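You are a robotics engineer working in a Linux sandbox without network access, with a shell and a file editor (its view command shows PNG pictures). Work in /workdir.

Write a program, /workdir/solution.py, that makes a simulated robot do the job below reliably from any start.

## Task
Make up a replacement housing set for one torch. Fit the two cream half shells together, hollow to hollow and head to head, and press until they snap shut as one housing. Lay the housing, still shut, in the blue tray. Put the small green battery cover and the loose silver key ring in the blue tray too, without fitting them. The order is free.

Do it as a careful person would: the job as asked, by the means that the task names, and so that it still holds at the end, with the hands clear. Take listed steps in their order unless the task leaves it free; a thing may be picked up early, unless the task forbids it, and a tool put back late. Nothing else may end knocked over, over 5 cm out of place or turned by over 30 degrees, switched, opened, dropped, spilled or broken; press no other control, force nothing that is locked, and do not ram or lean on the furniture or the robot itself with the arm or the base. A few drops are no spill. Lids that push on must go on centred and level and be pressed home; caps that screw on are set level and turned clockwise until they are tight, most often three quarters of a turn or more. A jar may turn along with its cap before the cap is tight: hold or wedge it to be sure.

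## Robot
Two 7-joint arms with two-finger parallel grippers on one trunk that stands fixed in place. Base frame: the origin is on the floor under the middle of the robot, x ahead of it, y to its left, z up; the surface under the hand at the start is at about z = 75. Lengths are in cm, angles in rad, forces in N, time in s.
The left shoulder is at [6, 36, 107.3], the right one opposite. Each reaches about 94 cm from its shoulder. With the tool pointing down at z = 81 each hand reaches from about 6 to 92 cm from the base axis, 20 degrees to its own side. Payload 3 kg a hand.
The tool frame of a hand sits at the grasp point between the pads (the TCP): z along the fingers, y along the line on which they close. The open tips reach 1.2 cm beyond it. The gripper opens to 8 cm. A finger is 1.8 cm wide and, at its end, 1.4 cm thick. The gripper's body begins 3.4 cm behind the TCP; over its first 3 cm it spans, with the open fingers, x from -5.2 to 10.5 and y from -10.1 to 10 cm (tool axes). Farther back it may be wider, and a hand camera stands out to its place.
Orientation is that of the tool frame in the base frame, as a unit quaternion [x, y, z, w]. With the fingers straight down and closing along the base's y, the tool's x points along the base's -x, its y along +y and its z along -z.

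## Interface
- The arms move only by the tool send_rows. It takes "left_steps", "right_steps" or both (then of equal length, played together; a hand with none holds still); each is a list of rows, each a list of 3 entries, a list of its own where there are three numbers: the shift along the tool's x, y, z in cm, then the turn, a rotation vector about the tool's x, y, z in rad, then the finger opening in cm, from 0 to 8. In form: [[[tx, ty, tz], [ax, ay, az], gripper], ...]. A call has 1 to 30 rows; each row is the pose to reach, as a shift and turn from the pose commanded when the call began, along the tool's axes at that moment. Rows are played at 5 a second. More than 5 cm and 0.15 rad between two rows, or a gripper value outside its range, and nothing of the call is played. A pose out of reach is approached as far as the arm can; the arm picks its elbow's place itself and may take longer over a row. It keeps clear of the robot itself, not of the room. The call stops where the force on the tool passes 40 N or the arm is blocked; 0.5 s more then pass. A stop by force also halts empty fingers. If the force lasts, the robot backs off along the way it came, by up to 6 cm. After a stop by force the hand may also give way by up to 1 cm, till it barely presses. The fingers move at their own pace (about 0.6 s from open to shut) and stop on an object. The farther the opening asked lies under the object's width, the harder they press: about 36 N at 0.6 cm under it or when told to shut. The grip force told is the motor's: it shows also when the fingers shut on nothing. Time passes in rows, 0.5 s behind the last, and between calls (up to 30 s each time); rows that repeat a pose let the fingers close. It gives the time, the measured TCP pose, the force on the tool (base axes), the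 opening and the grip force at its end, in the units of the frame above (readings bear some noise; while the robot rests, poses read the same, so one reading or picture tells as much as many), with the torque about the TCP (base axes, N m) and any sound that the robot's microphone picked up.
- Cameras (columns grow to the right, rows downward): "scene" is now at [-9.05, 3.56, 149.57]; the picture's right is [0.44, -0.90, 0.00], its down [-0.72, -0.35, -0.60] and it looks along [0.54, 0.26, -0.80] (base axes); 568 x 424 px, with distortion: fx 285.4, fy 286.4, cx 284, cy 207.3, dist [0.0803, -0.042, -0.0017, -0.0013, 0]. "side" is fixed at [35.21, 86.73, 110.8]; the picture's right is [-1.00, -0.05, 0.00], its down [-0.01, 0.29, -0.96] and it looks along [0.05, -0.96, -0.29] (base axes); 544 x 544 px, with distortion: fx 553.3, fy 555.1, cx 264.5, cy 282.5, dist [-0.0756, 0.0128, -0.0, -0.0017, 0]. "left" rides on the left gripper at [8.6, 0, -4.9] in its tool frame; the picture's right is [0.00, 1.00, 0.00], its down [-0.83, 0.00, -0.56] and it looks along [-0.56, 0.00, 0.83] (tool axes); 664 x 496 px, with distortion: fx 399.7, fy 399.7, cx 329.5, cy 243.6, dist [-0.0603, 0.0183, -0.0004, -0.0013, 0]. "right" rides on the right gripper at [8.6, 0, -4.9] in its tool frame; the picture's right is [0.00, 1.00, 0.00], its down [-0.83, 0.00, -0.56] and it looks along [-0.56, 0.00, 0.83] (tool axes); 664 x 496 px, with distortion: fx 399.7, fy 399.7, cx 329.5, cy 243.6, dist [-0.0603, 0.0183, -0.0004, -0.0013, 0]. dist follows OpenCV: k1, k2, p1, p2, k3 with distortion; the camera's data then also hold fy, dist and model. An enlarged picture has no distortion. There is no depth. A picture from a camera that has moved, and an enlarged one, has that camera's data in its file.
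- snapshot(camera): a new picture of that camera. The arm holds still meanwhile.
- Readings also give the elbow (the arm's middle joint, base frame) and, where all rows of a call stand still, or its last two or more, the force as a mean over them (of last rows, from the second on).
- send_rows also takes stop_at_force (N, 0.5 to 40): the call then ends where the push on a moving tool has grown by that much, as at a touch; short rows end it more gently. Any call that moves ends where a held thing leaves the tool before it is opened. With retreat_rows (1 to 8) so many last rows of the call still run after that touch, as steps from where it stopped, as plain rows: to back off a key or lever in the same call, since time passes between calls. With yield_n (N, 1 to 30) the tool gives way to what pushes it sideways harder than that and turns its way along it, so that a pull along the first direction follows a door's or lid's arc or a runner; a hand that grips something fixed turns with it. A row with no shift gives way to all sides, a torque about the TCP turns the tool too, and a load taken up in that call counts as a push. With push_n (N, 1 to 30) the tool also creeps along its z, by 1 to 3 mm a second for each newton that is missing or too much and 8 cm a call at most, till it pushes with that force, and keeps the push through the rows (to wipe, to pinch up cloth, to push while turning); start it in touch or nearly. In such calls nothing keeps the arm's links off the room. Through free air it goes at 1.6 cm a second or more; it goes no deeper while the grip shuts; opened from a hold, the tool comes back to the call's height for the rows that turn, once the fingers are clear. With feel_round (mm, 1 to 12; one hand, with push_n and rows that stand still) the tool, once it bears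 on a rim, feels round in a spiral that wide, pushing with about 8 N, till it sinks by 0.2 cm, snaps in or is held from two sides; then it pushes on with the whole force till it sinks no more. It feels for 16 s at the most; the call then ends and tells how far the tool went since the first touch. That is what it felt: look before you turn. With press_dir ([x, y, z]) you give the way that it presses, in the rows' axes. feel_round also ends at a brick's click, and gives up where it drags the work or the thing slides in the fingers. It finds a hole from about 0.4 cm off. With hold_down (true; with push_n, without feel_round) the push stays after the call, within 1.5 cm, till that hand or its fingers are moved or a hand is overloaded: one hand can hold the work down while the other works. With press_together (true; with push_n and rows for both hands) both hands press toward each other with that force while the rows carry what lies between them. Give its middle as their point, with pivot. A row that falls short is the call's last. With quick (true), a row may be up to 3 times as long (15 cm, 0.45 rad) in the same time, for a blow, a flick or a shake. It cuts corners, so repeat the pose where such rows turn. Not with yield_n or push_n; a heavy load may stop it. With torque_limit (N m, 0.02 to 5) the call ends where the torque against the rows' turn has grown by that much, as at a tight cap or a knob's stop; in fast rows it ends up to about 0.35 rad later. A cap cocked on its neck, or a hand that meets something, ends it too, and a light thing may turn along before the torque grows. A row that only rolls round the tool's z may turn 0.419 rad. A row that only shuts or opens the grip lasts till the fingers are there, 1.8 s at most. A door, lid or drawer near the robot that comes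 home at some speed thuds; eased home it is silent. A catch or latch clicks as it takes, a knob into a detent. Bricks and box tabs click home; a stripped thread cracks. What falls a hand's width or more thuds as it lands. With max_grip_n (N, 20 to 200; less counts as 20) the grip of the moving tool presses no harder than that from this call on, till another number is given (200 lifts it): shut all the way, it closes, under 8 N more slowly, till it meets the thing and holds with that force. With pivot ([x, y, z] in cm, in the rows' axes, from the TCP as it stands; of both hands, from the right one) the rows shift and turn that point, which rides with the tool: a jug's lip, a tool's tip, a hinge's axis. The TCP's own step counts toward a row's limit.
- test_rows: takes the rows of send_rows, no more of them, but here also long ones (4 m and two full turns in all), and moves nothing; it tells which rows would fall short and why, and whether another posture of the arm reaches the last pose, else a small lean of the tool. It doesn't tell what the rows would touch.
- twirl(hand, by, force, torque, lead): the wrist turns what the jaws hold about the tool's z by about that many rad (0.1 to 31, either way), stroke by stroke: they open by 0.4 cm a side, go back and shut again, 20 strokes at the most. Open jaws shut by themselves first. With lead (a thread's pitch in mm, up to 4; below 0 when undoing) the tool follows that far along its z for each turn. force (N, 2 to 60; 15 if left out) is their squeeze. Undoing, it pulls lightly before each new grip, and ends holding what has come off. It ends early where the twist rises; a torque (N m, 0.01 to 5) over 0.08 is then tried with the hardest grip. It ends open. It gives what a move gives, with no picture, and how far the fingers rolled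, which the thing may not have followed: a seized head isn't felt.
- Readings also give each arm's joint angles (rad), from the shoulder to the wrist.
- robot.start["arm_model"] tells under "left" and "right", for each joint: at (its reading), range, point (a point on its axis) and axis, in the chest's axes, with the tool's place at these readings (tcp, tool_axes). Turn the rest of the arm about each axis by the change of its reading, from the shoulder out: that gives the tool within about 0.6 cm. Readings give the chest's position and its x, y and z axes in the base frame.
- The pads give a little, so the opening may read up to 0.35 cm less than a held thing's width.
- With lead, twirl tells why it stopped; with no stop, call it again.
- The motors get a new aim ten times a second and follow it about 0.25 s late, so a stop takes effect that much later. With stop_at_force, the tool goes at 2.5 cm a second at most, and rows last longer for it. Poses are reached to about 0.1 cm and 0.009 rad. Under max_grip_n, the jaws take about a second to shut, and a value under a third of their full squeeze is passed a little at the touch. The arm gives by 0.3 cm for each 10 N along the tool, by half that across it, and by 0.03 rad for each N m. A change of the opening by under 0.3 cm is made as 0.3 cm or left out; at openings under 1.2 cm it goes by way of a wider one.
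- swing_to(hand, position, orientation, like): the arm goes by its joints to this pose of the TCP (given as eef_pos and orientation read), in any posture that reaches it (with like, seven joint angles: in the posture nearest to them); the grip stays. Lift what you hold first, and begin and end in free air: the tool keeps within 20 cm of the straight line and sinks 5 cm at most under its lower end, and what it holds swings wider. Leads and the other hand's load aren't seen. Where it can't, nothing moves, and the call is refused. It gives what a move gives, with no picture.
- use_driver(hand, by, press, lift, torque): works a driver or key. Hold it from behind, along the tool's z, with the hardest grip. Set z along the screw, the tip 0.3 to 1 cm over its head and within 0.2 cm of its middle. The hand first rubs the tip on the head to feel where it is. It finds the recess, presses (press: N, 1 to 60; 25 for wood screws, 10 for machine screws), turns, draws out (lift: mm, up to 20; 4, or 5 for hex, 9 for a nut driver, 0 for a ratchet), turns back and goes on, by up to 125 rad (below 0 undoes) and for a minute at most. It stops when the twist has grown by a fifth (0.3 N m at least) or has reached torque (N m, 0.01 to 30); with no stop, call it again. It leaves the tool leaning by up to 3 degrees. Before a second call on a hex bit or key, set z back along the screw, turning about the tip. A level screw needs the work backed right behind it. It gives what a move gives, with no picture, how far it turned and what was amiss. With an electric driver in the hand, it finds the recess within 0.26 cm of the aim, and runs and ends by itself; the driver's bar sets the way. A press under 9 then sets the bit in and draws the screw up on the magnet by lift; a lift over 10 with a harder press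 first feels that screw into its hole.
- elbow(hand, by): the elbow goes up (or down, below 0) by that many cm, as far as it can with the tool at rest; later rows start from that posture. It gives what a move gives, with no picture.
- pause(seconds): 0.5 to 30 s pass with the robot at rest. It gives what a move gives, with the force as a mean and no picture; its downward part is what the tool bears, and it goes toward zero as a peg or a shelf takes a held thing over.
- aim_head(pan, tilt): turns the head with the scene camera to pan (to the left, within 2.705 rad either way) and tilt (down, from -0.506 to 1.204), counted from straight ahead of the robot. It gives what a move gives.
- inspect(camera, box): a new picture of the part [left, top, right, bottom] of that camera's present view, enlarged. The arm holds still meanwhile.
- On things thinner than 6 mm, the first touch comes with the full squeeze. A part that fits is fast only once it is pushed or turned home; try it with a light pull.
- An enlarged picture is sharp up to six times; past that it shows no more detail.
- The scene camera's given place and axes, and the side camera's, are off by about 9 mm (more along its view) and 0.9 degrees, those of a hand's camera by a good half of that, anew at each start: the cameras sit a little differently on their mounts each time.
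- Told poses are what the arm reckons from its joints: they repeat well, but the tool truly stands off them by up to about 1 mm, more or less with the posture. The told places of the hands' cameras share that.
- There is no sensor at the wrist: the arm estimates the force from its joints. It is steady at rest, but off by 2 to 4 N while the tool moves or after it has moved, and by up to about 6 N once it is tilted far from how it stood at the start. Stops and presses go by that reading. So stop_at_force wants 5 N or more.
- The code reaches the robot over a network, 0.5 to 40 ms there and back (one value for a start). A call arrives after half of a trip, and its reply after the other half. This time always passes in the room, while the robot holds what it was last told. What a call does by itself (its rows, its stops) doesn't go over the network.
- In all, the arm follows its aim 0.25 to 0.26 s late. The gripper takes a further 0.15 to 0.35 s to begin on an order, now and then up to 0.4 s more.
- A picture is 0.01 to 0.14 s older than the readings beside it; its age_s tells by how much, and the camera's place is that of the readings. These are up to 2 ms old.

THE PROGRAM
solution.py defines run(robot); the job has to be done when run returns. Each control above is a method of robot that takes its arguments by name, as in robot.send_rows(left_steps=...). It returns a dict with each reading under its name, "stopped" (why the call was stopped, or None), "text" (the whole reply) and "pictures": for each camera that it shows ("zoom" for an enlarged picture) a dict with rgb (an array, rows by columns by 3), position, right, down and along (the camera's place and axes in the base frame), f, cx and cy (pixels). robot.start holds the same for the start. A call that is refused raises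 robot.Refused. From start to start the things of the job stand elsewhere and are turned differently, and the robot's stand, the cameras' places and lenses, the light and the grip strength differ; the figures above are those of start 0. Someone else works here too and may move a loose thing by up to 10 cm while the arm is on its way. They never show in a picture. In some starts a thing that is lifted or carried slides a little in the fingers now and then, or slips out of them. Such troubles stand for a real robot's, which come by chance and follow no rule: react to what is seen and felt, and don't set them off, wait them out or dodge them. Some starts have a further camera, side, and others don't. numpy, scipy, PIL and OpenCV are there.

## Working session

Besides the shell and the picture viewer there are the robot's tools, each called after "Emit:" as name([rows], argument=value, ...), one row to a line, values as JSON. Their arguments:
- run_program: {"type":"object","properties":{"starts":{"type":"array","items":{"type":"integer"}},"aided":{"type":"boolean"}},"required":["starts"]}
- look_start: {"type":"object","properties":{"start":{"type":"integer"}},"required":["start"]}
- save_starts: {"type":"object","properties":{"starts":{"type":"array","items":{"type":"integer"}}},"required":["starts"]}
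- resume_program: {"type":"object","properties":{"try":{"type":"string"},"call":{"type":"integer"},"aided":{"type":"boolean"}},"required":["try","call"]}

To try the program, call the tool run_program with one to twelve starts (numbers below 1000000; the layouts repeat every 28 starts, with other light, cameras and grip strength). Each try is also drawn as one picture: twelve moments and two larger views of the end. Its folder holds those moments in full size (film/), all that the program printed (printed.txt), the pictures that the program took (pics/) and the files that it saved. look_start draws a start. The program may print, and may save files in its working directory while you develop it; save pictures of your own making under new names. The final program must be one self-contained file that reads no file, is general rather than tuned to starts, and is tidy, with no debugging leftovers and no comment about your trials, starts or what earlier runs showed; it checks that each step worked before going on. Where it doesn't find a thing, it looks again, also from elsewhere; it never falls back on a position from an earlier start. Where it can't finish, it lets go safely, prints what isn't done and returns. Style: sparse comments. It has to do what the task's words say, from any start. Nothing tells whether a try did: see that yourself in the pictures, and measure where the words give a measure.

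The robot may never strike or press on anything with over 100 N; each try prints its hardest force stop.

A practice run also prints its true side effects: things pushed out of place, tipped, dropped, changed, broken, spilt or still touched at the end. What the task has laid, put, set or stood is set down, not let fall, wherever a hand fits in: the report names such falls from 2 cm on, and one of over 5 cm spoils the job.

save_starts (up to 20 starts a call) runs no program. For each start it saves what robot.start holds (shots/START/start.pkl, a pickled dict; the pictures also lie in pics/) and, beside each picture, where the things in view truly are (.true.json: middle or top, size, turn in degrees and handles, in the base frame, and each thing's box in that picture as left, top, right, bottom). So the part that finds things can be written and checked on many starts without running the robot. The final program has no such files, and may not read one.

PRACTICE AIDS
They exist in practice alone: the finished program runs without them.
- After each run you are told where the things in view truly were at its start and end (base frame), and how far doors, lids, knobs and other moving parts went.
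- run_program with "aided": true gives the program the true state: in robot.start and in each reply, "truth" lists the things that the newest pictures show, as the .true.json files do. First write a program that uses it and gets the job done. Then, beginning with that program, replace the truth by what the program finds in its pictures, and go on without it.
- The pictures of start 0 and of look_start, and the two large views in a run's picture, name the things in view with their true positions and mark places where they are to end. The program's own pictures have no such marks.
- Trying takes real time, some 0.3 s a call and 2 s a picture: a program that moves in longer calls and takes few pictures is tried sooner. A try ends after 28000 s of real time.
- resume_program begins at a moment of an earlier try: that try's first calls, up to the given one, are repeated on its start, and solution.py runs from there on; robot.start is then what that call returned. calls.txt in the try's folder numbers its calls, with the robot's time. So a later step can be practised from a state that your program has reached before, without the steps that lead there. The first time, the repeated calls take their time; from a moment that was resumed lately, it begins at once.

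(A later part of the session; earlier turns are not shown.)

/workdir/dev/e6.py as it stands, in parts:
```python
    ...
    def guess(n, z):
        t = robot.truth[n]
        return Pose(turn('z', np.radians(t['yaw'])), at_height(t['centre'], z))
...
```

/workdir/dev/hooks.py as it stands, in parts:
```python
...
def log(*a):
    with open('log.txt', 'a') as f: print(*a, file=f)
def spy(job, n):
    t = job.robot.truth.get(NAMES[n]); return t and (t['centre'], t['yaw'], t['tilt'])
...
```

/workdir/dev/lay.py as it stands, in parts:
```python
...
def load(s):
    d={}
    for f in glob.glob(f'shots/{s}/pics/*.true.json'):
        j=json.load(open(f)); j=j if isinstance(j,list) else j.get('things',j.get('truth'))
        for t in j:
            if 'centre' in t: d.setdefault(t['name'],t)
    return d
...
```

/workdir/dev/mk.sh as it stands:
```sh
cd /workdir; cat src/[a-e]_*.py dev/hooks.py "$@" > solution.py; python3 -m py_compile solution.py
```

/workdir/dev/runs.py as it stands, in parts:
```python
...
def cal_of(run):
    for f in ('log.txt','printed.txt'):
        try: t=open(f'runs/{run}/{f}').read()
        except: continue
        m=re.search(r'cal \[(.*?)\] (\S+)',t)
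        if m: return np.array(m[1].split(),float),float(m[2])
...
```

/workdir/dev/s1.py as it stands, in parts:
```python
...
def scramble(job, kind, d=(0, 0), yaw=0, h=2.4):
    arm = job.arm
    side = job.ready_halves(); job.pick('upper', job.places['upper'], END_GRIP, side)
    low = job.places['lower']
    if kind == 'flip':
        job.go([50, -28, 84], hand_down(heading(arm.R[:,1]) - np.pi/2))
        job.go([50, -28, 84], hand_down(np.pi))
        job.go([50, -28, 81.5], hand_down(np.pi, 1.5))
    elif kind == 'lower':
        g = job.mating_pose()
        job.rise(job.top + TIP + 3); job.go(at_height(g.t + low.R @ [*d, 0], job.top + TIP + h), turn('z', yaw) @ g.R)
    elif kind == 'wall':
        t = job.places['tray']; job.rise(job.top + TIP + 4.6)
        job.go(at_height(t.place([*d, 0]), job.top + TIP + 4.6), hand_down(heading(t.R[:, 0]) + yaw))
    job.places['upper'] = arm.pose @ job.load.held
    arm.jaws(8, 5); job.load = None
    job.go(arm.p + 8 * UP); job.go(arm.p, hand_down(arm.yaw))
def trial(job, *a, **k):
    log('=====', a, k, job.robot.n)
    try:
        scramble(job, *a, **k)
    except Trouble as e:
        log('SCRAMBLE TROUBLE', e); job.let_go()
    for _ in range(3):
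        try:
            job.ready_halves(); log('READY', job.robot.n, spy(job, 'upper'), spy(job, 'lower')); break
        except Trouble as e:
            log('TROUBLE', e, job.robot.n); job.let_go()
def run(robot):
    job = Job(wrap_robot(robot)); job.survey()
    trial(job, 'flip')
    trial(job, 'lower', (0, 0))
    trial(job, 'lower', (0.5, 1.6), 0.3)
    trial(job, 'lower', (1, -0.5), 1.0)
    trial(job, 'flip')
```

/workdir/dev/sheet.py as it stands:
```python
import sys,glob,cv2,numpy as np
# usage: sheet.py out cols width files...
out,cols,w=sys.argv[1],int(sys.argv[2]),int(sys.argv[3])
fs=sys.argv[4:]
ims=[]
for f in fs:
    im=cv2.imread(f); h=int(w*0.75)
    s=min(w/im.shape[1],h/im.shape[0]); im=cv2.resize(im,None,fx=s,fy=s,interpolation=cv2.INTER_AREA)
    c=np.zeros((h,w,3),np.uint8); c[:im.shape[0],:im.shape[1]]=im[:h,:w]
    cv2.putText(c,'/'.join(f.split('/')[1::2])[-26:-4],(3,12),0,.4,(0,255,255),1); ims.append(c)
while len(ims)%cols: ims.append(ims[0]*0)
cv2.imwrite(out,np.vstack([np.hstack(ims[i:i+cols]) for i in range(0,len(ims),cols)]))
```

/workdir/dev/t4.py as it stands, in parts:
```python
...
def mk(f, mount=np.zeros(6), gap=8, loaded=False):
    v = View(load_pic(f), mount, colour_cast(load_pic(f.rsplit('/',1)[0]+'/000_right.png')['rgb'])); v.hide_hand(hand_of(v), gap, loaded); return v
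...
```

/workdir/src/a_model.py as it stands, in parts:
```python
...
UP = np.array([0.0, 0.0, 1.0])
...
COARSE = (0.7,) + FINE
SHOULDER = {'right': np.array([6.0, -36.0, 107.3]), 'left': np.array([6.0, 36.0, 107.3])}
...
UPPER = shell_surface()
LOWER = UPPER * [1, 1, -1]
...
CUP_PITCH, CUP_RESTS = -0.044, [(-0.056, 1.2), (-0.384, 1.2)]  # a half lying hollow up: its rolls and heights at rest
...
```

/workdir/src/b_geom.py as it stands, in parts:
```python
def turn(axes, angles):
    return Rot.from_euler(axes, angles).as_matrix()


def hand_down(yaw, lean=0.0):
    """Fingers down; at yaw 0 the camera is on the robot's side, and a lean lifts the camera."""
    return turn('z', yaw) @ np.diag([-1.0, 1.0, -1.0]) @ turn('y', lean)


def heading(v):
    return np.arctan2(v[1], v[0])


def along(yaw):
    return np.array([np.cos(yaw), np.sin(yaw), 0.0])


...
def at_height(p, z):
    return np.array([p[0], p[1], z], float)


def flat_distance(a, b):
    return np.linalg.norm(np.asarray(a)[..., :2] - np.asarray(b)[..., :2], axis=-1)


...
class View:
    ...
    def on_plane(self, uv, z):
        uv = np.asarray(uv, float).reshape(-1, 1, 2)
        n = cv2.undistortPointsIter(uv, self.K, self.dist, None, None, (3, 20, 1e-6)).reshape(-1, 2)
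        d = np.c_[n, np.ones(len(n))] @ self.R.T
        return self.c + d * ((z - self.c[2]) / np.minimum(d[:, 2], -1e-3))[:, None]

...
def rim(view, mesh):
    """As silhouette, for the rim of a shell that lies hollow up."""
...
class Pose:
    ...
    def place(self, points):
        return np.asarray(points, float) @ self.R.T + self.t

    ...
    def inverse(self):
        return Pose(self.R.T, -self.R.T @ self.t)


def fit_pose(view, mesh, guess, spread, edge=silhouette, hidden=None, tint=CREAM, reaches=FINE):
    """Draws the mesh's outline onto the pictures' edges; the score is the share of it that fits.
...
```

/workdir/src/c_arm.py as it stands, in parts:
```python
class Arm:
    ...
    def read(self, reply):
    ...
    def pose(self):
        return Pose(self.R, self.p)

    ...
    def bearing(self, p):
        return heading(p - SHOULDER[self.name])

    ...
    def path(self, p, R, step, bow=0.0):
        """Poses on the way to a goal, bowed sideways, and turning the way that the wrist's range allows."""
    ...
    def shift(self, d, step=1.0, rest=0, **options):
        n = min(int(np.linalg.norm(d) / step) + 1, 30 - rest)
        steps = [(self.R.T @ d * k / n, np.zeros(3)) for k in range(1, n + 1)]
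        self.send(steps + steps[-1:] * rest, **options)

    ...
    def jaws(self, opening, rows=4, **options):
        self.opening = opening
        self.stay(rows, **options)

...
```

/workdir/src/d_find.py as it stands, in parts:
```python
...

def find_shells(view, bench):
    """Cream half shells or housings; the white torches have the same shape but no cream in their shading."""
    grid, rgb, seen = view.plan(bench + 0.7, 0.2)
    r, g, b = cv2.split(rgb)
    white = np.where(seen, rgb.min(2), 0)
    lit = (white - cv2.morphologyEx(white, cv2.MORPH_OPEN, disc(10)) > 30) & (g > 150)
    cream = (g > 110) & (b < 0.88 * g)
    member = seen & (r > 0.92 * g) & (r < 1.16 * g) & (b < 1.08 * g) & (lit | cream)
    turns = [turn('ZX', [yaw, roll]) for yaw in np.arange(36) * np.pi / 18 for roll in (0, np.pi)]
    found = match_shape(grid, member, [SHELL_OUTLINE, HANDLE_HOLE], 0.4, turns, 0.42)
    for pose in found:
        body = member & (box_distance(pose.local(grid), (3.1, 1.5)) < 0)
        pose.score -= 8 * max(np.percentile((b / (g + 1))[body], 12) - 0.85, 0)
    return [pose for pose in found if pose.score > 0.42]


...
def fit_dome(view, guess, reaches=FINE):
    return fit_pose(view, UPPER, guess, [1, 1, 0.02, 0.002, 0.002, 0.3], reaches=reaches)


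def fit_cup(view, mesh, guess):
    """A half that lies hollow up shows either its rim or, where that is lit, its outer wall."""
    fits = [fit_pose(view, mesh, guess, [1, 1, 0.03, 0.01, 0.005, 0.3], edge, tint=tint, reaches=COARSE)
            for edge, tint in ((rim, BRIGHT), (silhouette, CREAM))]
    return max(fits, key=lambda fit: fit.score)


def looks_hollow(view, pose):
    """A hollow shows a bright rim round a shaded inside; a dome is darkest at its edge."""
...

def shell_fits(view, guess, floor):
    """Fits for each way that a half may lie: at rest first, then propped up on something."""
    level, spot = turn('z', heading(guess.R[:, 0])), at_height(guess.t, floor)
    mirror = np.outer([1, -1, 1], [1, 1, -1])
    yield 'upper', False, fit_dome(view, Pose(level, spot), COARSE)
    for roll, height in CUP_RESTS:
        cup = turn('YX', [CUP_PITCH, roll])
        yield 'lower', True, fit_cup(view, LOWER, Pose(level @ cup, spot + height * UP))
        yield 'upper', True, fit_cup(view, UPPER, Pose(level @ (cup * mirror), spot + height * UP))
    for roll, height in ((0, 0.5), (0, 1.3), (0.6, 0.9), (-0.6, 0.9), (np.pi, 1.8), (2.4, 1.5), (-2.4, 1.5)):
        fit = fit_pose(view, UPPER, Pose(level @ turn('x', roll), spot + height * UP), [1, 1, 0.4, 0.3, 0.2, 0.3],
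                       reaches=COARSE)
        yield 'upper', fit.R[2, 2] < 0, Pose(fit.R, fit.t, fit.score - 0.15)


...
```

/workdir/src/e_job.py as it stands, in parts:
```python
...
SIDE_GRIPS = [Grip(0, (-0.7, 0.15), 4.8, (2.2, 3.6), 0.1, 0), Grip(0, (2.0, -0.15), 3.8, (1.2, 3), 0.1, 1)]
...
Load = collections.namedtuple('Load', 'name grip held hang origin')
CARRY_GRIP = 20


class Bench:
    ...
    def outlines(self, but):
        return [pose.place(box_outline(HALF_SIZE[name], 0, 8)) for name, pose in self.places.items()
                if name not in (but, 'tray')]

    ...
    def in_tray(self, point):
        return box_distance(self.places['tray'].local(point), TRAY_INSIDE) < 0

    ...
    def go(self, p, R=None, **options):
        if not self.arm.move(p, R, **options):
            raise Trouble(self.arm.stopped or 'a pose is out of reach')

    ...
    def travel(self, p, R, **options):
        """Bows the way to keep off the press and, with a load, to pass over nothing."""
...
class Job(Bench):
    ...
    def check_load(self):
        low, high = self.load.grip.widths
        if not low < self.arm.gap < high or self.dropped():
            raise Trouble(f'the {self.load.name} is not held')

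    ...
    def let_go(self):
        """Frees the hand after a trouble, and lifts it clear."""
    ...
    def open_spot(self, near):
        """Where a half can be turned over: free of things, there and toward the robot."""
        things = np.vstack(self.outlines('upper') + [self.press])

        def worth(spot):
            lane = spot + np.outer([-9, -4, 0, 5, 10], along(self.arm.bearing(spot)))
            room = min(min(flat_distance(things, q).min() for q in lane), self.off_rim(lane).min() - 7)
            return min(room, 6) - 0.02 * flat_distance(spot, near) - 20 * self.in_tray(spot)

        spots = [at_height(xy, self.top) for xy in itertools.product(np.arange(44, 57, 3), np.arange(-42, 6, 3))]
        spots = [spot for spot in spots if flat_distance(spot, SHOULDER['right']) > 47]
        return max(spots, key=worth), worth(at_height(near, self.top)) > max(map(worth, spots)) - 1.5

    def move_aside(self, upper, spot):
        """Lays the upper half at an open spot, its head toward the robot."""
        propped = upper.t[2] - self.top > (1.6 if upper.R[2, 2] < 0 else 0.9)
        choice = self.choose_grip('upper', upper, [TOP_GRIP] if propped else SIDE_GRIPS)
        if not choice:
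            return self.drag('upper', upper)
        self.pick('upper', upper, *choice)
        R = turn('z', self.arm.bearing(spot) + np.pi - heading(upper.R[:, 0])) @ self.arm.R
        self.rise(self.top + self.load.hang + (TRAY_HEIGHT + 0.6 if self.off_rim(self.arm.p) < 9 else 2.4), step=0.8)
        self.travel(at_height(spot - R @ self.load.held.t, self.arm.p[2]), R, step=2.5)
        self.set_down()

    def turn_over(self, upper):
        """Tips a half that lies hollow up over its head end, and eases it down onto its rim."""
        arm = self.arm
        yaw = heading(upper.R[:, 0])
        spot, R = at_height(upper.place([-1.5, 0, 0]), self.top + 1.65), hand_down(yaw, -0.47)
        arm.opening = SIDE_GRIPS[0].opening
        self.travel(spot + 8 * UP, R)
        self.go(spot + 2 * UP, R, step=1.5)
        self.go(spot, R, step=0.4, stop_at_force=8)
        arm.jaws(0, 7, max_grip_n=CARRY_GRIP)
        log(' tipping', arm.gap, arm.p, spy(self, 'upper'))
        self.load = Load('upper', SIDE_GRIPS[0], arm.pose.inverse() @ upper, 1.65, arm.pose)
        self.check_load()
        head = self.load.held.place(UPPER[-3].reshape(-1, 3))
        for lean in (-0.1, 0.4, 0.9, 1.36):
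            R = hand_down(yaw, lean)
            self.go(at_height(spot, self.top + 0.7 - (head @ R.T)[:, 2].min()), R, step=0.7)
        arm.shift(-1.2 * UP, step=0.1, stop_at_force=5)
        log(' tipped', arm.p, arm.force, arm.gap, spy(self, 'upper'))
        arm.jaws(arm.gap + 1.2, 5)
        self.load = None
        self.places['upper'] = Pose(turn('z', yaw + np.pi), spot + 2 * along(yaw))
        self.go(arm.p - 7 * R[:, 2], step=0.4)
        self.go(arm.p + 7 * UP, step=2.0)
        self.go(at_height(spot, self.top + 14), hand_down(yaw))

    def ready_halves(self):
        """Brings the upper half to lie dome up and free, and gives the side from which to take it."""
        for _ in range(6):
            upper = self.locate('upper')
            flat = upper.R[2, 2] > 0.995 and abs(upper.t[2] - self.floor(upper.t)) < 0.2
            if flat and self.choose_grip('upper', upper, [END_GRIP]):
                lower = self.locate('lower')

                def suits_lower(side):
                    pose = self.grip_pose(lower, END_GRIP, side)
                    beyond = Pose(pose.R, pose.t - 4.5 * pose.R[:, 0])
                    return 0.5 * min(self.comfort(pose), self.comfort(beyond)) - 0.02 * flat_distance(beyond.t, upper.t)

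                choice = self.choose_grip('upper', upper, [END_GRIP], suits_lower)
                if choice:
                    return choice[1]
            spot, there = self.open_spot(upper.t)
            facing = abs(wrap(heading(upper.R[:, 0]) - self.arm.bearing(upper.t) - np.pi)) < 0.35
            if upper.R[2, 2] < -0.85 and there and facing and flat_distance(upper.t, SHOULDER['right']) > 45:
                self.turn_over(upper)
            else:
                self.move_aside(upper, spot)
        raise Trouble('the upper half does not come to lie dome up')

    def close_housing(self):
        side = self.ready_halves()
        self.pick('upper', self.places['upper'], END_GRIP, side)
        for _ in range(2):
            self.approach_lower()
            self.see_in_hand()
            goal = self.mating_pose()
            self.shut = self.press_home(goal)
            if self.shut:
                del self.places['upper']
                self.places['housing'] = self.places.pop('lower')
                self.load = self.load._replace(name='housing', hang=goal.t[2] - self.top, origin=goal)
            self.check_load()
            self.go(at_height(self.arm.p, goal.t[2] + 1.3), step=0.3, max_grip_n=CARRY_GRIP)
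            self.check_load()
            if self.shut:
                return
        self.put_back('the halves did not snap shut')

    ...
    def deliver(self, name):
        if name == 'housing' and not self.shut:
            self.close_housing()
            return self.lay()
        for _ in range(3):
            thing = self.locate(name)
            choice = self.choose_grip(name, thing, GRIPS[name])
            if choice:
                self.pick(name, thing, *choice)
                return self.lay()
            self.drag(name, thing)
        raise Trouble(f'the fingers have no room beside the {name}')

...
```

```bash
cd /workdir; python3 - <<'EOF'
import re
p='src/e_job.py'; s=open(p).read()
s=s.replace('''        """Where a half can be turned over: free of things, there and toward the robot."""
        things = np.vstack(self.outlines('upper') + [self.press])

        def worth(spot):
            lane = spot + np.outer([-9, -4, 0, 5, 10], along(self.arm.bearing(spot)))
''','''        """Where there is room to turn a half over, and whether the near place will do as well."""
        things = np.vstack(self.outlines('upper') + [self.press])

        def worth(spot):
            lane = spot + np.outer([-5, 0, 5, 10, 15], along(self.arm.bearing(spot) + TIPPING))
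''')
s=s.replace('''np.arange(44, 57, 3), np.arange(-42, 6, 3))]
        spots = [spot for spot in spots if flat_distance(spot, SHOULDER['right']) > 47]
''','''np.arange(40, 53, 3), np.arange(-42, -9, 3))]
''')
s=s.replace("its head toward the robot.","its head to the robot's right.")
s=s.replace("self.arm.bearing(spot) + np.pi - heading(upper.R[:, 0])","self.arm.bearing(spot) + TIPPING - heading(upper.R[:, 0])")
s=s.replace("self.arm.bearing(upper.t) - np.pi)) < 0.35","self.arm.bearing(upper.t) - TIPPING)) < 0.35")
s=s.replace("there and facing and flat_distance(upper.t, SHOULDER['right']) > 45:","there and facing:")
s=s.replace("CARRY_GRIP = 20\n","CARRY_GRIP = 20\nTIPPING = -1.3  # the way a half is tipped over, from the arm's bearing\n")
s=s.replace("min(room, 6) - 0.02 * flat_distance(spot, near) - 20 * self.in_tray(spot)","min(room, 6) - 0.02 * flat_distance(spot, near) - 20 * self.in_tray(spot) - 0.5 * max(spot[0] - 54, 37 - spot[0], 0)")
open(p,'w').write(s)
p='dev/s1.py'; s=open(p).read()
s=s.replace('''        job.go([50, -28, 84], hand_down(heading(arm.R[:,1]) - np.pi/2))
        job.go([50, -28, 84], hand_down(np.pi))
        job.go([50, -28, 81.5], hand_down(np.pi, 1.5))''','''        job.go([48, -26, 84], hand_down(arm.yaw))
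        job.go([48, -26, 84], hand_down(1.7+yaw))
        job.go([48, -26, 81.5], hand_down(1.7+yaw, 1.5))''')
s=s.replace("""    trial(job, 'flip')
    trial(job, 'lower', (0, 0))""","""    trial(job, 'flip')
    trial(job, 'flip', yaw=0.6)
    trial(job, 'lower', (0, 0))""").replace("""1.0)
    trial(job, 'flip')""","1.0)")
s=s.replace("for _ in range(3):","for _ in range(2):").replace("""            log('TROUBLE', e, job.robot.n); job.let_go()
""","""            log('TROUBLE', e, job.robot.n); job.let_go()
    else: raise SystemExit
""")
open(p,'w').write(s)
EOF
sh dev/mk.sh dev/s1.py
```

```text
(no output)
```

Emit:
run_program(starts=[0], aided=true)

```text
start 0: the program ran to its end; ended at 505 s after 298 calls; force stops 0; side effects: upper shell tipped; picture: runs/026_start0/film.png
truly, at the start (base frame, cm): lower shell middle [42.2, -9.7, 75.7], turned 148.0 degrees; blue parts tray top [37.8, 18.3, 75.3], turned -134.0 degrees; battery cover middle [59.9, -0.7, 75.2], turned -172.0 degrees; blue parts tray middle [37.8, 18.3, 77.0], turned -134.0 degrees; key ring middle [55.2, -6.7, 75.1], turned 157.0 degrees; press lever middle [63.9, 31.2, 100.2], turned to -0.0 degrees (shut 0.0, open 100.0); press ram middle [69.0, 27.0, 91.0], slid to -0.0 (shut 0.0, open 5.2); screw jar middle [56.0, 46.0, 78.0], turned 90.0 degrees; torch button middle [63.0, 41.2, 76.4], slid to -0.0 (shut 0.0, open 0.1); torch middle [64.0, 42.0, 76.2], turned 159.0 degrees; tester power slider middle [80.3, 44.9, 81.7], slid to 0.0 (shut 0.0, open 1.0); light module middle [68.4, -16.1, 75.7], turned -131.0 degrees; light module middle [68.1, -22.0, 75.5], turned -96.0 degrees; light tester middle [86.0, 42.0, 78.1], turned 90.0 degrees; mating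 upper half middle [47.8, 2.0, 75.7], turned 90.0 degrees; light module middle [71.6, -17.7, 75.7], turned -106.0 degrees
truly, at the end (base frame, cm): lower shell middle [42.2, -9.7, 75.7], turned 148.0 degrees; blue parts tray top [37.8, 18.3, 75.3], turned -134.0 degrees; battery cover middle [59.9, -0.7, 75.2], turned -172.0 degrees; blue parts tray middle [37.8, 18.3, 77.0], turned -134.0 degrees; key ring middle [55.2, -6.7, 75.1], turned 157.0 degrees; mating upper half middle [43.9, -20.7, 78.2], turned 103.0 degrees; light module middle [68.4, -16.1, 75.7], turned -131.0 degrees; light module middle [68.1, -22.0, 75.5], turned -96.0 degrees; light module middle [71.6, -17.7, 75.7], turned -106.0 degrees; light module middle [72.3, -20.5, 75.7], turned 59.0 degrees; steel parts dish middle [40.0, 52.0, 76.7], turned 90.0 degrees; light module middle [72.0, -25.9, 75.5], turned -80.0 degrees; light module middle [76.3, -18.7, 75.7], turned -144.0 degrees; pliers middle [39.9, 63.8, 75.8], turned 180.0 degrees; light module middle [76.5, -22.5, 75.7], turned -95.0 degrees; light module middle [79.8, -10.3, 75.5], turned 100.0 degrees
truly, parts that move: press lever turns from 0 (shut) to 100 (open) degrees: -0 at the start, -0 to -0 on the way, -0 at the end; press ram slides from 0 (shut) to 52 (open) mm: -0 at the start, -0 to -0 on the way, -0 at the end; torch button slides from 0 (shut) to 1 (open) mm: -0 at the start, -0 to -0 on the way, -0 at the end; tester power slider slides from 0 (shut) to 10 (open) mm: 0 at the start, 0 to 0 on the way, 0 at the end; tuck box lid turns from 0 (shut) to 150 (open) degrees: -0 at the start, -0 to -0 on the way, -0 at the end
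```

```bash
cd /workdir; grep -v '^    ' runs/026_start0/log.txt | sed -n 9,34p | cut -c1-150
```

```text
fit upper [ 48.102 -24.217  76.179] [ 145.6   -2.9 -177.2] 0.97 ([48.3, -24.2, 75.5], 145.0, 177)
pick upper [ 48.102 -24.217  76.179] [ 145.6   -2.9 -177.2] 0 0 ([48.3, -24.2, 75.5], 145.0, 177)
 touch [-0.033  0.048  0.043] [-0.9  0.5 -0.3]
 grip [-0.023  0.048  0.153] [-0.8  0.6 -0.7] 3.06 50
 down -0.02 [-1.1 -0.3 -0.6] 3.06
fit upper [ 48.74  -23.878  76.168] [ -59.3   -2.6 -176.8] 1.0 ([48.7, -23.9, 75.5], -59.0, 177)
 tipping 3.08 [ 48.03 -22.59  76.62] ([48.8, -23.9, 75.5], -60.0, 177)
 tipped [ 47.97 -22.64  79.53] [ 0.7  0.  -1.5] 3.06 ([47.2, -21.4, 78.2], 121.0, 75)
fit upper [ 48.525 -23.571  74.971] [119.1   0.    0. ] 1.0 ([48.5, -23.7, 75.7], 119.0, 0)
fit lower [42.117 -9.675 76.174] [148.   -2.6  -3.4] 1.0 ([42.2, -9.7, 75.7], 148.0, 4)
READY 81 ([48.5, -23.7, 75.7], 119.0, 0) ([42.2, -9.7, 75.7], 148.0, 4)
===== ('flip',) {'yaw': 0.6} 81
fit upper [ 48.537 -23.565  74.971] [119.1   0.    0. ] 1.0 ([48.5, -23.7, 75.7], 119.0, 0)
fit lower [42.146 -9.653 76.175] [148.   -2.6  -3.4] 1.0 ([42.2, -9.7, 75.7], 148.0, 4)
pick upper [ 48.549 -23.57   74.983] [119.   0.   0.] 0 1 ([48.5, -23.7, 75.7], 119.0, 0)
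 touch [-0.029  0.008  0.063] [ 1.3 -1.7  0.1]
 grip [-0.039 -0.012  0.163] [ 1.3 -1.6 -0.6] 6.26 98
fit upper [ 45.735 -24.249  76.188] [-143.2   -2.4 -176.9] 0.98 ([45.8, -24.2, 75.5], -143.0, 177)
pick upper [ 45.735 -24.249  76.188] [-143.2   -2.4 -176.9] 0 1 ([45.8, -24.2, 75.5], -143.0, 177)
 touch [ 0.014 -0.02   0.033] [ 0.7 -0.3  0.2]
 grip [-0.006 -0.01   0.143] [ 0.3 -0.7  0.1] 3.04 113
 down 0.02 [-1.  0. -1.] 3.04
fit upper [ 45.779 -23.915  76.169] [ -57.5   -2.7 -176.9] 1.0 ([45.8, -24.0, 75.5], -57.0, 177)
 tipping 3.04 [ 44.96 -22.57  76.69] ([45.8, -24.0, 75.5], -57.0, 177)
 tipped [ 45.02 -22.59  79.67] [ 1.5 -0.3  0. ] 3.0 ([44.1, -21.2, 78.2], 119.0, 79)
fit None [ 46.261 -20.394  75.667] [-70.   0.   0.] 0.55 ([43.9, -20.7, 78.2], 103.0, 90)
```

```bash
cd /workdir; python3 - <<'EOF'
p='src/e_job.py'; s=open(p).read()
a=s.index("    def turn_over(self, upper):"); b=s.index("    def ready_halves(self):")
s=s[:a]+'''    def turn_over(self, upper):
        """Stands a half that lies hollow up on its head, takes a new hold, and lays it down on its rim."""
        arm, yaw = self.arm, heading(upper.R[:, 0])
        arm.opening = SIDE_GRIPS[0].opening
        self.travel(at_height(upper.place([-1.5, 0, 0]), self.top + 9), hand_down(yaw, -0.47))
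        for depth, first, last in ((-0.42, -0.47, 1.1), (0.9, -0.6, 0.75)):
            spot = upper.place([-1.5, 0, depth])
            self.go(spot + 1.5 * UP, hand_down(yaw, first), step=1.5)
            self.go(spot, step=0.4, stop_at_force=8)
            arm.jaws(0, 7, max_grip_n=CARRY_GRIP)
            log(' tipping', arm.gap, arm.p, spy(self, 'upper'))
            self.load = Load('upper', SIDE_GRIPS[0], arm.pose.inverse() @ upper, spot[2] - self.top, arm.pose)
            self.check_load()
            shell = self.load.held.place(UPPER.reshape(-1, 3))
            for lean in np.linspace(first, last, 5)[1:]:
                R = hand_down(yaw, lean)
                self.go(at_height(spot, self.top + 0.6 - (shell @ R.T)[:, 2].min()), R, step=0.7)
            arm.shift(-1.2 * UP, step=0.1, stop_at_force=5)
            log(' tipped', arm.p, arm.force, arm.gap, spy(self, 'upper'))
            upper = self.places['upper'] = arm.pose @ self.load.held
            arm.jaws(SIDE_GRIPS[0].opening, 5)
            self.load = None
        self.go(arm.p + 10 * UP, step=2.0)

'''+s[b:]
s=s.replace("np.outer([-5, 0, 5, 10, 15], along","np.outer([-12, -6, 0, 5, 10], along")
open(p,'w').write(s)
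EOF
sh dev/mk.sh dev/s1.py
```

```text
(no output)
```

Emit:
run_program(starts=[0], aided=true)

```text
start 0: the program ran to its end; ended at 432 s after 269 calls; force stops 0; side effects: none; picture: runs/027_start0/film.png
truly, at the start (base frame, cm): lower shell middle [42.2, -9.7, 75.7], turned 148.0 degrees; blue parts tray top [37.8, 18.3, 75.3], turned -134.0 degrees; battery cover middle [59.9, -0.7, 75.2], turned -172.0 degrees; blue parts tray middle [37.8, 18.3, 77.0], turned -134.0 degrees; key ring middle [55.2, -6.7, 75.1], turned 157.0 degrees; press lever middle [63.9, 31.2, 100.2], turned to -0.0 degrees (shut 0.0, open 100.0); press ram middle [69.0, 27.0, 91.0], slid to -0.0 (shut 0.0, open 5.2); screw jar middle [56.0, 46.0, 78.0], turned 90.0 degrees; torch button middle [63.0, 41.2, 76.4], slid to -0.0 (shut 0.0, open 0.1); torch middle [64.0, 42.0, 76.2], turned 159.0 degrees; tester power slider middle [80.3, 44.9, 81.7], slid to 0.0 (shut 0.0, open 1.0); light module middle [68.4, -16.1, 75.7], turned -131.0 degrees; light module middle [68.1, -22.0, 75.5], turned -96.0 degrees; light tester middle [86.0, 42.0, 78.1], turned 90.0 degrees; mating upper half middle [47.8, 2.0, 75.7], turned 90.0 degrees; light module middle [71.6, -17.7, 75.7], turned -106.0 degrees
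truly, at the end (base frame, cm): lower shell middle [42.4, -10.2, 75.7], turned 163.0 degrees; blue parts tray top [37.8, 18.3, 75.3], turned -134.0 degrees; battery cover middle [59.9, -0.7, 75.2], turned -172.0 degrees; blue parts tray middle [37.8, 18.3, 77.0], turned -134.0 degrees; key ring middle [55.2, -6.7, 75.1], turned 157.0 degrees; mating upper half middle [31.3, -16.3, 75.7], turned -82.0 degrees; steel parts dish middle [40.0, 52.0, 76.7], turned 90.0 degrees; light module middle [68.1, -22.0, 75.5], turned -96.0 degrees; light module middle [68.4, -16.1, 75.7], turned -131.0 degrees; pliers middle [39.9, 63.8, 75.8], turned 180.0 degrees; light module middle [71.6, -17.7, 75.7], turned -106.0 degrees; light module middle [72.3, -20.5, 75.7], turned 59.0 degrees; light module middle [72.0, -25.9, 75.5], turned -80.0 degrees; torch middle [67.8, -40.2, 76.2], turned 64.0 degrees; light module middle [76.3, -18.7, 75.7], turned -144.0 degrees; light module middle [76.5, -22.5, 75.7], turned -95.0 degrees
truly, parts that move: press lever turns from 0 (shut) to 100 (open) degrees: -0 at the start, -0 to -0 on the way, -0 at the end; press ram slides from 0 (shut) to 52 (open) mm: -0 at the start, -0 to -0 on the way, -0 at the end; torch button slides from 0 (shut) to 1 (open) mm: -0 at the start, -0 to -0 on the way, -0 at the end; tester power slider slides from 0 (shut) to 10 (open) mm: 0 at the start, 0 to 0 on the way, 0 at the end; module switch slides from 0 (shut) to 0 (open) mm: -0 at the start, -0 to -0 on the way, -0 at the end; tuck box lid turns from 0 (shut) to 150 (open) degrees: -0 at the start, -0 to -0 on the way, -0 at the end
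```

```bash
cd /workdir; grep -v '^    ' runs/027_start0/log.txt | grep -v -e '^ touch' -e '^ grip' | sed -n 7,100p | cut -c1-130
```

```text
SCRAMBLE TROUBLE stopped in row 6 (right hand): the held thing left the tool; the commanded pose is now the measured one
fit upper [ 53.957 -15.53   74.955] [69.3  0.   0. ] 1.0 ([53.9, -15.5, 75.7], 69.0, 0)
fit upper [ 53.941 -15.508  74.961] [69.3  0.  -0. ] 0.96 ([53.9, -15.5, 75.7], 69.0, 0)
fit lower [42.104 -9.688 76.161] [148.   -2.6  -3.2] 1.0 ([42.2, -9.7, 75.7], 148.0, 4)
READY 47 ([53.9, -15.5, 75.7], 69.0, 0) ([42.2, -9.7, 75.7], 148.0, 4)
===== ('flip',) {'yaw': 0.6} 47
fit upper [ 53.955 -15.529  74.963] [69.4  0.  -0. ] 1.0 ([53.9, -15.5, 75.7], 69.0, 0)
fit lower [42.127 -9.673 76.165] [148.   -2.6  -3.3] 1.0 ([42.2, -9.7, 75.7], 148.0, 4)
pick upper [ 53.967 -15.56   74.944] [69.3 -0.   0. ] 0 1 ([53.9, -15.5, 75.7], 69.0, 0)
SCRAMBLE TROUBLE stopped in row 4 (right hand): the held thing left the tool; the commanded pose is now the measured one
fit upper [ 47.664 -25.619  74.963] [90.4  0.   0. ] 1.0 ([47.6, -25.6, 75.7], 90.0, 0)
fit lower [42.132 -9.686 76.165] [148.   -2.6  -3.3] 1.0 ([42.2, -9.7, 75.7], 148.0, 4)
READY 71 ([47.6, -25.6, 75.7], 90.0, 0) ([42.2, -9.7, 75.7], 148.0, 4)
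===== ('lower', (0, 0)) {} 71
fit upper [ 47.63  -25.625  74.953] [90.4 -0.   0. ] 1.0 ([47.6, -25.6, 75.7], 90.0, 0)
fit lower [42.139 -9.664 76.164] [148.   -2.6  -3.3] 1.0 ([42.2, -9.7, 75.7], 148.0, 4)
pick upper [ 47.671 -25.619  74.95 ] [90.3 -0.   0. ] 0 1 ([47.6, -25.6, 75.7], 90.0, 0)
fit upper [42.05  -9.641 76.409] [148.2  -3.7  -7.4] 0.81 ([42.1, -9.8, 77.0], 147.0, 4)
pick upper [42.05  -9.641 76.409] [148.2  -3.7  -7.4] 0 0 ([42.1, -9.8, 77.0], 147.0, 4)
 down -1.24 [ 0.   0.3 -0.4] 2.96
fit upper [ 39.762 -20.797  74.955] [-51.3   0.   -0. ] 1.0 ([39.9, -20.7, 75.7], -51.0, 0)
fit lower [42.087 -9.608 76.165] [147.7  -2.7  -3.3] 1.0 ([42.2, -9.7, 75.7], 147.0, 4)
READY 119 ([39.9, -20.7, 75.7], -51.0, 0) ([42.2, -9.7, 75.7], 147.0, 4)
===== ('lower', (0.5, 1.6), 0.3) {} 119
fit upper [ 39.763 -20.795  74.954] [-51.3  -0.   -0. ] 1.0 ([39.9, -20.7, 75.7], -51.0, 0)
fit lower [42.097 -9.617 76.162] [147.7  -2.7  -3.2] 1.0 ([42.2, -9.7, 75.7], 147.0, 4)
pick upper [ 39.754 -20.868  74.949] [-51.2   0.    0. ] 0 1 ([39.9, -20.7, 75.7], -51.0, 0)
SCRAMBLE TROUBLE stopped in row 13 (right hand): the held thing left the tool; the commanded pose is now the measured one
fit upper [ 42.632 -15.379  74.965] [-125.8    0.     0. ] 1.0 ([42.9, -15.4, 75.7], -126.0, 0)
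pick upper [ 42.632 -15.379  74.965] [-125.8    0.     0. ] 0 1 ([42.9, -15.4, 75.7], -126.0, 0)
 down 0.01 [ 0.7  1.4 -1. ] 3.0
fit upper [ 39.947 -20.847  74.956] [-51.3   0.   -0. ] 1.0 ([40.1, -20.8, 75.7], -51.0, 0)
fit lower [42.104 -9.62  76.165] [147.7  -2.7  -3.3] 1.0 ([42.2, -9.7, 75.7], 147.0, 4)
READY 164 ([40.1, -20.8, 75.7], -51.0, 0) ([42.2, -9.7, 75.7], 147.0, 4)
===== ('lower', (1, -0.5), 1.0) {} 164
fit upper [ 39.911 -20.857  74.955] [-51.2   0.   -0. ] 1.0 ([40.1, -20.8, 75.7], -51.0, 0)
fit lower [42.115 -9.6   76.163] [147.7  -2.7  -3.2] 1.0 ([42.2, -9.7, 75.7], 147.0, 4)
pick upper [ 39.917 -20.927  74.949] [-51.2   0.    0. ] 0 1 ([40.1, -20.8, 75.7], -51.0, 0)
SCRAMBLE TROUBLE stopped in row 14 (right hand): the held thing left the tool; the commanded pose is now the measured one
fit lower [42.667 -9.283 76.149] [157.1  -3.5 -21.9] 0.68 ([42.8, -9.2, 75.7], 156.0, 22)
fit None [42.793 -9.208 75.661] [160.   0.   0.] 0.55 ([41.7, -9.9, 76.5], -147.0, 17)
fit None [40.833 -9.363 75.661] [-130.    0.  180.] 0.55 ([41.7, -9.9, 76.5], -147.0, 17)
fit None [44.633 -8.963 75.661] [-50.   0.   0.] 0.55 ([41.7, -9.9, 76.5], -147.0, 17)
fit lower [42.687 -9.358 76.148] [156.   -3.9 -21.8] 0.57 ([42.8, -9.2, 75.7], 156.0, 22)
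fit None [40.971 -9.183 75.661] [-130.    0.  180.] 0.55 ([41.7, -9.9, 76.5], -147.0, 17)
fit None [44.371 -9.783 75.661] [-10.   0. 180.] 0.55 ([41.7, -9.9, 76.5], -147.0, 17)
fit None [42.489 -9.35  75.661] [160.   0.   0.] 0.55 ([41.7, -9.9, 76.5], -147.0, 17)
TROUBLE the upper is not to be found 232
fit lower [42.655 -9.303 76.151] [157.1  -3.5 -21.9] 0.68 ([42.8, -9.2, 75.7], 156.0, 22)
fit None [42.742 -9.194 75.661] [160.   0.   0.] 0.55 ([41.7, -9.9, 76.5], -147.0, 17)
fit lower [42.646 -9.333 76.141] [156.9  -3.6 -21.9] 0.68 ([42.8, -9.2, 75.7], 156.0, 22)
fit upper [41.58  -9.667 75.911] [-146.8   13.7  -10.8] 0.8 ([41.7, -9.9, 76.5], -147.0, 17)
pick upper [41.58  -9.667 75.911] [-146.8   13.7  -10.8] 0 1 ([41.7, -9.9, 76.5], -147.0, 17)
TROUBLE stopped in row 11 (right hand): the held thing left the tool; the commanded pose is now the measured one 266
```

```bash
cd /workdir; ls runs/027_start0/pics | grep png | tail -32 | tr '\n' ' '; grep -n 'left the tool' runs/027_start0/trace.txt | cut -c1-100; cat dev/runs.py dev/base.py dev/t4.py | head -50
```

```text
236_right.png 238_right.png 239_zoom.png 240_zoom.png 243_right.png 244_zoom.png 247_right.png 249_right.png 251_right.png 253_right.png 255_right.png 258_right.png 260_right.png 263_right.png 264_zoom.png 265_zoom.png 267_right.png 268_zoom.png 273_right.png 274_zoom.png 276_right.png 277_zoom.png 281_right.png 283_right.png 285_right.png 287_right.png 289_right.png 291_right.png 294_right.png 295_zoom.png 297_right.png 298_zoom.png 23:35 66.5 [ 48.  -16.7  82. ] [ 0.51  0.26 -0.07  2.52  0.05  0.36  0.39] 4.16 [1.3 0.6 0.1] stoppe
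39:62 100.9 [ 48.  -26.1  84.1] [ 0.43  0.14 -0.19  2.62  0.08  0.38  0.53] 5.76 [ 0.   0.3 -0.5] st
93:136 207.4 [ 40.3 -14.7  78.8] [ 0.72  0.27 -0.12  2.66  0.23  0.25 -1.93] 5.76 [-0.3 -0.2  0.4] s
127:181 275.9 [41.7 -8.6 78.6] [ 0.57  0.35  0.08  2.52  0.12  0.31 -1.49] 4.78 [-1.1  0.3 -1.3] sto
171:266 427.6 [ 33.8 -17.5  80. ] [ 0.16  0.12  0.34  2.9  -0.29  0.13 -1.09] 0.64 [-0.5  0.2 -1.9] 
exec(open('dev/t4.py').read().split("if __name__")[0])
import re, os
def cal_of(run):
    for f in ('log.txt','printed.txt'):
        try: t=open(f'runs/{run}/{f}').read()
        except: continue
        m=re.search(r'cal \[(.*?)\] (\S+)',t)
        if m: return np.array(m[1].split(),float),float(m[2])
def survey_of(run,n=7):
    m,b=cal_of(run); return [mk(f,m) for f in sorted(glob.glob(f'runs/{run}/pics/*_right.png'))[1:1+n]],b
RUNS=['013_start0','016_start4']+[f'017_start{s}' for s in (1,3,5,9,10,27)]
import glob, json, sys, pickle, time
exec(''.join(open(f).read() for f in sorted(glob.glob('/workdir/src/[a-d]_*.py'))))
np.set_printoptions(suppress=True, precision=2, linewidth=200)
def load_pic(f):
    j = json.load(open(f[:-4] + '.json')); j['rgb'] = cv2.imread(f)[:, :, ::-1].copy(); return j
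def load_truth(f):
    j = json.load(open(f[:-4] + '.true.json')); j = j if isinstance(j, list) else j.get('things', j.get('truth'))
    return [t for t in j if 'centre' in t]
exec(open('dev/base.py').read())
def hand_of(v):
    R = v.told_axes @ np.array([[0,1,0], np.cross(CAM_ALONG,[0,1,0]), CAM_ALONG])
    return Pose(R, v.told - R @ CAM_AT)
def mk(f, mount=np.zeros(6), gap=8, loaded=False):
    v = View(load_pic(f), mount, colour_cast(load_pic(f.rsplit('/',1)[0]+'/000_right.png')['rgb'])); v.hide_hand(hand_of(v), gap, loaded); return v
if __name__ == '__main__':
  sys.path.insert(0,'dev'); import lay
  tt=np.zeros(4)
  for s in range(0,28,2):
    T = lay.load(s); out=[]
    def near(p,names):
        d=[(flat_distance(p.t,T[n]['centre']),n) for n in names if n in T]; d=min(d)
        return (f"{d[1][:3]}~{d[0]:.1f}/{np.degrees(wrap(heading(p.R[:,0])-np.radians(T[d[1]]['yaw']))):.0f}" if d[0]<2 else 'X')
    for cam in ('right','left'):
        v = mk(glob.glob(f'shots/{s}/pics/*_{cam}.png')[0])
        t0=time.time(); out+=[f"S:{near(p,['lower shell','mating upper half'])} {p.score:.2f} y{p.yellow:.2f}" for p in find_shells(v,75)]
        t1=time.time(); out+=[f"C:{near(p,['battery cover'])} {p.score:.2f}" for p in find_covers(v,75)]
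        t2=time.time(); out+=[f"R:{near(p,['key ring'])} {p.score:.2f} d{p.d:.1f}" for p in find_rings(v,75)]
        t3=time.time(); out+=[f"T:{near(p,['blue parts tray'])} {p.score:.2f} {p.fit:.2f}" for p in find_trays(v,75)]
        tt+=np.diff([t0,t1,t2,t3,time.time()])
    print(s,' | '.join(out))
  print(tt/28)
```

```bash
cd /workdir; P=runs/027_start0/pics; python3 dev/sheet.py dev/m.png 3 420 $P/238_right.png $P/239_zoom.png $P/244_zoom.png $P/263_right.png $P/264_zoom.png $P/298_zoom.png; sed -n 125,131p runs/027_start0/trace.txt | cut -c1-110;  sed -n 163,175p runs/027_start0/trace.txt | cut -c1-130
```

```text
179 271.6 [ 39.8 -21.   77.9] [ 0.13  0.26  0.19  2.77 -0.42  0.12 -3.1 ] 6.24 [ 0.8  1.1 -1.3]
180 272.4 [ 39.8 -21.   79.1] [ 0.06  0.22  0.26  2.78 -0.36  0.16 -3.14] 6.24 [ 1.2  0.7 -0.9]
181 275.9 [41.7 -8.6 78.6] [ 0.57  0.35  0.08  2.52  0.12  0.31 -1.49] 4.78 [-1.1  0.3 -1.3] stopped in row 14
182 277.2 [41.8 -8.6 78.6] [ 0.57  0.35  0.08  2.52  0.12  0.31 -1.49] 5.48 [-0.8  0.3 -1.6]
183 278.6 [41.7 -8.6 85. ] [ 0.56  0.16  0.08  2.54  0.11  0.47 -1.47] 5.48 [-0.6 -1.1 -2. ]
184 280.1 [41.7 -8.6 85. ] [ 0.56  0.16  0.08  2.54  0.11  0.47 -1.47] 8.0 [-0.8 -1.4 -2.2]
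185 281.9 [41.4 -8.1 87.9] [ 0.73  0.11 -0.    2.49 -0.46  0.69 -0.9 ] 8.0 [-2.4 -1.4  0.8]
253 398.5 [38.8  1.  96. ] [ 0.64  0.08  0.39  2.3  -0.74  1.04 -0.9 ] 8.0 [-0.6 -1.4  2.8]
255 408.0 [40.  -9.3 87.9] [ 0.45  0.02  0.23  2.65 -0.7   0.46 -1.31] 8.0 [-0.1 -0.2  0.9]
258 413.4 [41.1 -9.3 87.8] [0.45 0.16 0.18 2.38 0.04 0.9  0.18] 8.0 [-0.2  0.4 -0.2]
261 415.6 [41.6 -9.6 83.2] [ 0.46  0.19  0.17  2.58 -0.09  0.37  0.13] 5.16 [ 0.4 -0.7  0.9]
262 418.5 [41.6 -9.6 77.6] [ 0.54  0.36  0.08  2.55 -0.12  0.22  0.14] 5.16 [-0.5 -0.6 -0.3]
263 421.5 [41.6 -9.6 77.6] [ 0.54  0.36  0.08  2.55 -0.12  0.22  0.14] 3.12 [-0.6 -0.7 -0.4]
264 423.4 [41.5 -9.6 79. ] [ 0.53  0.32  0.09  2.57 -0.11  0.26  0.14] 3.12 [-1.  -0.1  0.5]
265 424.3 [41.6 -9.6 80. ] [ 0.52  0.29  0.1   2.57 -0.1   0.28  0.13] 3.12 [ 0.   0.1 -0.8]
266 427.6 [ 33.8 -17.5  80. ] [ 0.16  0.12  0.34  2.9  -0.29  0.13 -1.09] 0.64 [-0.5  0.2 -1.9] stopped in row 11 (right hand): th
267 428.9 [ 33.8 -17.5  80. ] [ 0.16  0.12  0.35  2.9  -0.29  0.13 -1.09] 1.36 [-0.2  0.3 -1.7]
268 430.1 [ 33.8 -17.5  85. ] [ 0.12 -0.12  0.52  2.93  0.2   0.32 -1.44] 1.36 [ 0.2 -1.3 -1.6]
269 432.0 [ 33.9 -17.6  85. ] [ 0.12 -0.12  0.52  2.93  0.2   0.32 -1.44] 8.0 [ 0.  -1.1 -1.5]
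```

View /workdir/dev/m.png

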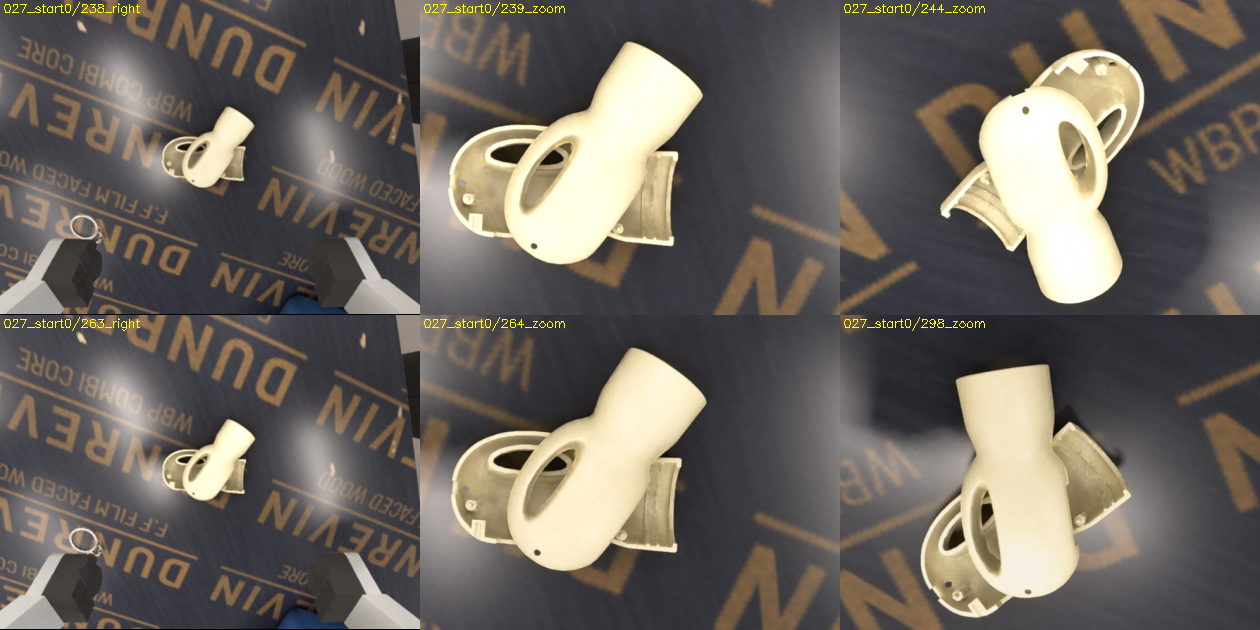

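```bash
cd /workdir; python3 - <<'EOF'
p='src/d_find.py'; s=open(p).read()
s=s.replace("def find_shells(view, bench):","def find_shells(view, bench, degrees=range(0, 360, 10)):")
s=s.replace("turns = [turn('ZX', [yaw, roll]) for yaw in np.arange(36) * np.pi / 18 for roll in (0, np.pi)]","turns = [turn('ZX', [yaw, roll]) for yaw in np.radians(degrees) for roll in (0, np.pi)]")
a=s.index("def shell_fits(")
s=s[:a]+'''def resting_fits(view, guess, floor):
    level, spot = turn('z', heading(guess.R[:, 0])), at_height(guess.t, floor)
    mirror = np.outer([1, -1, 1], [1, 1, -1])
    yield 'upper', False, fit_dome(view, Pose(level, spot), COARSE)
    for roll, height in CUP_RESTS:
        cup = turn('YX', [CUP_PITCH, roll])
        yield 'lower', True, fit_cup(view, LOWER, Pose(level @ cup, spot + height * UP))
        yield 'upper', True, fit_cup(view, UPPER, Pose(level @ (cup * mirror), spot + height * UP))


def propped_fits(view, guess, floor):
    """Fits for an upper half that lies on or across something."""
    across = [pose for a in range(0, 360, 30) for pose in find_shells(view, floor + 0.8, range(a, a + 30, 10))[:1]]
    for pose in [guess] + sorted(across, key=lambda pose: -pose.score)[:6]:
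        for roll, height in ((0, 0.5), (0, 1.3), (0.6, 0.9), (-0.6, 0.9), (np.pi, 1.8), (2.4, 1.5), (-2.4, 1.5)):
            start = Pose(turn('ZX', [heading(pose.R[:, 0]), roll]), at_height(pose.t, floor + height))
            fit = fit_pose(view, UPPER, start, [1, 1, 0.4, 0.3, 0.2, 0.3], reaches=COARSE)
            yield 'upper', fit.R[2, 2] < 0, Pose(fit.R, fit.t, fit.score - 0.15)


def fit_shell(view, guess, floor):
    """Tells which half lies at a place, and gives its pose."""
    best = None, Pose(guess.R, guess.t, 0.55)
    for fits, good in ((resting_fits, 0.9), (propped_fits, 0.8)):
        for name, hollow, fit in fits(view, guess, floor) if best[1].score < good else ():
            log('    ', name, hollow, looks_hollow(view, fit), round(float(fit.score), 2))
            if fit.score > best[1].score and hollow == looks_hollow(view, fit):
                best = name, fit
            if best[1].score > good:
                break
    return best
'''
open(p,'w').write(s)
EOF
cat > dev/t15.py <<'EOF'
exec(open('dev/runs.py').read())
L=[]
def log(*a): L.append(a)
def eul(R): return Rot.from_matrix(R).as_euler('ZYX', degrees=True).round(1)
run='027_start0'; m,b=cal_of(run)
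fs=sorted(glob.glob(f'runs/{run}/pics/*.png')); 
for f in fs:
    n=int(os.path.basename(f)[:3])
    if n<236 or not f.endswith('right.png') or not os.path.exists(f'runs/{run}/pics/{n+1}_zoom.png'): continue
    c=sorted(find_shells(mk(f,m),b),key=lambda p:flat_distance(p.t,[41.7,-9]))
    z=mk(f'runs/{run}/pics/{n+1}_zoom.png',m)
    mid=z.on_plane([332,248],75.7)[0]; g=min(c,key=lambda p:flat_distance(p.t,mid))
    t=time.time(); L.clear(); name,p=fit_shell(z,g,b); print(n,name,p.t,eul(p.R),round(p.score,2),len(L),round(time.time()-t,1))
EOF
python3 dev/t15.py
```

```text
238 upper [41.55 -9.65 75.9 ] [-146.9   14.3   -9.5] 0.81 13 0.9
243 upper [41.55 -9.73 75.85] [-146.9   13.6   -9.1] 0.81 13 0.9
263 upper [41.57 -9.64 75.87] [-146.9   14.2   -9.6] 0.82 13 0.9
267 upper [41.55 -9.73 75.87] [-146.9   13.6   -9. ] 0.81 20 1.2
273 upper [41.53 -9.67 75.88] [-146.8   13.6   -9.6] 0.8 13 0.9
276 upper [41.6  -9.69 75.9 ] [-146.9   13.8  -10.2] 0.81 20 1.2
294 upper [41.52 -9.7  75.84] [-146.8   13.3   -9. ] 0.79 54 2.5
297 upper [41.58 -9.66 75.92] [-146.8   13.6  -11.1] 0.81 9 0.7
```

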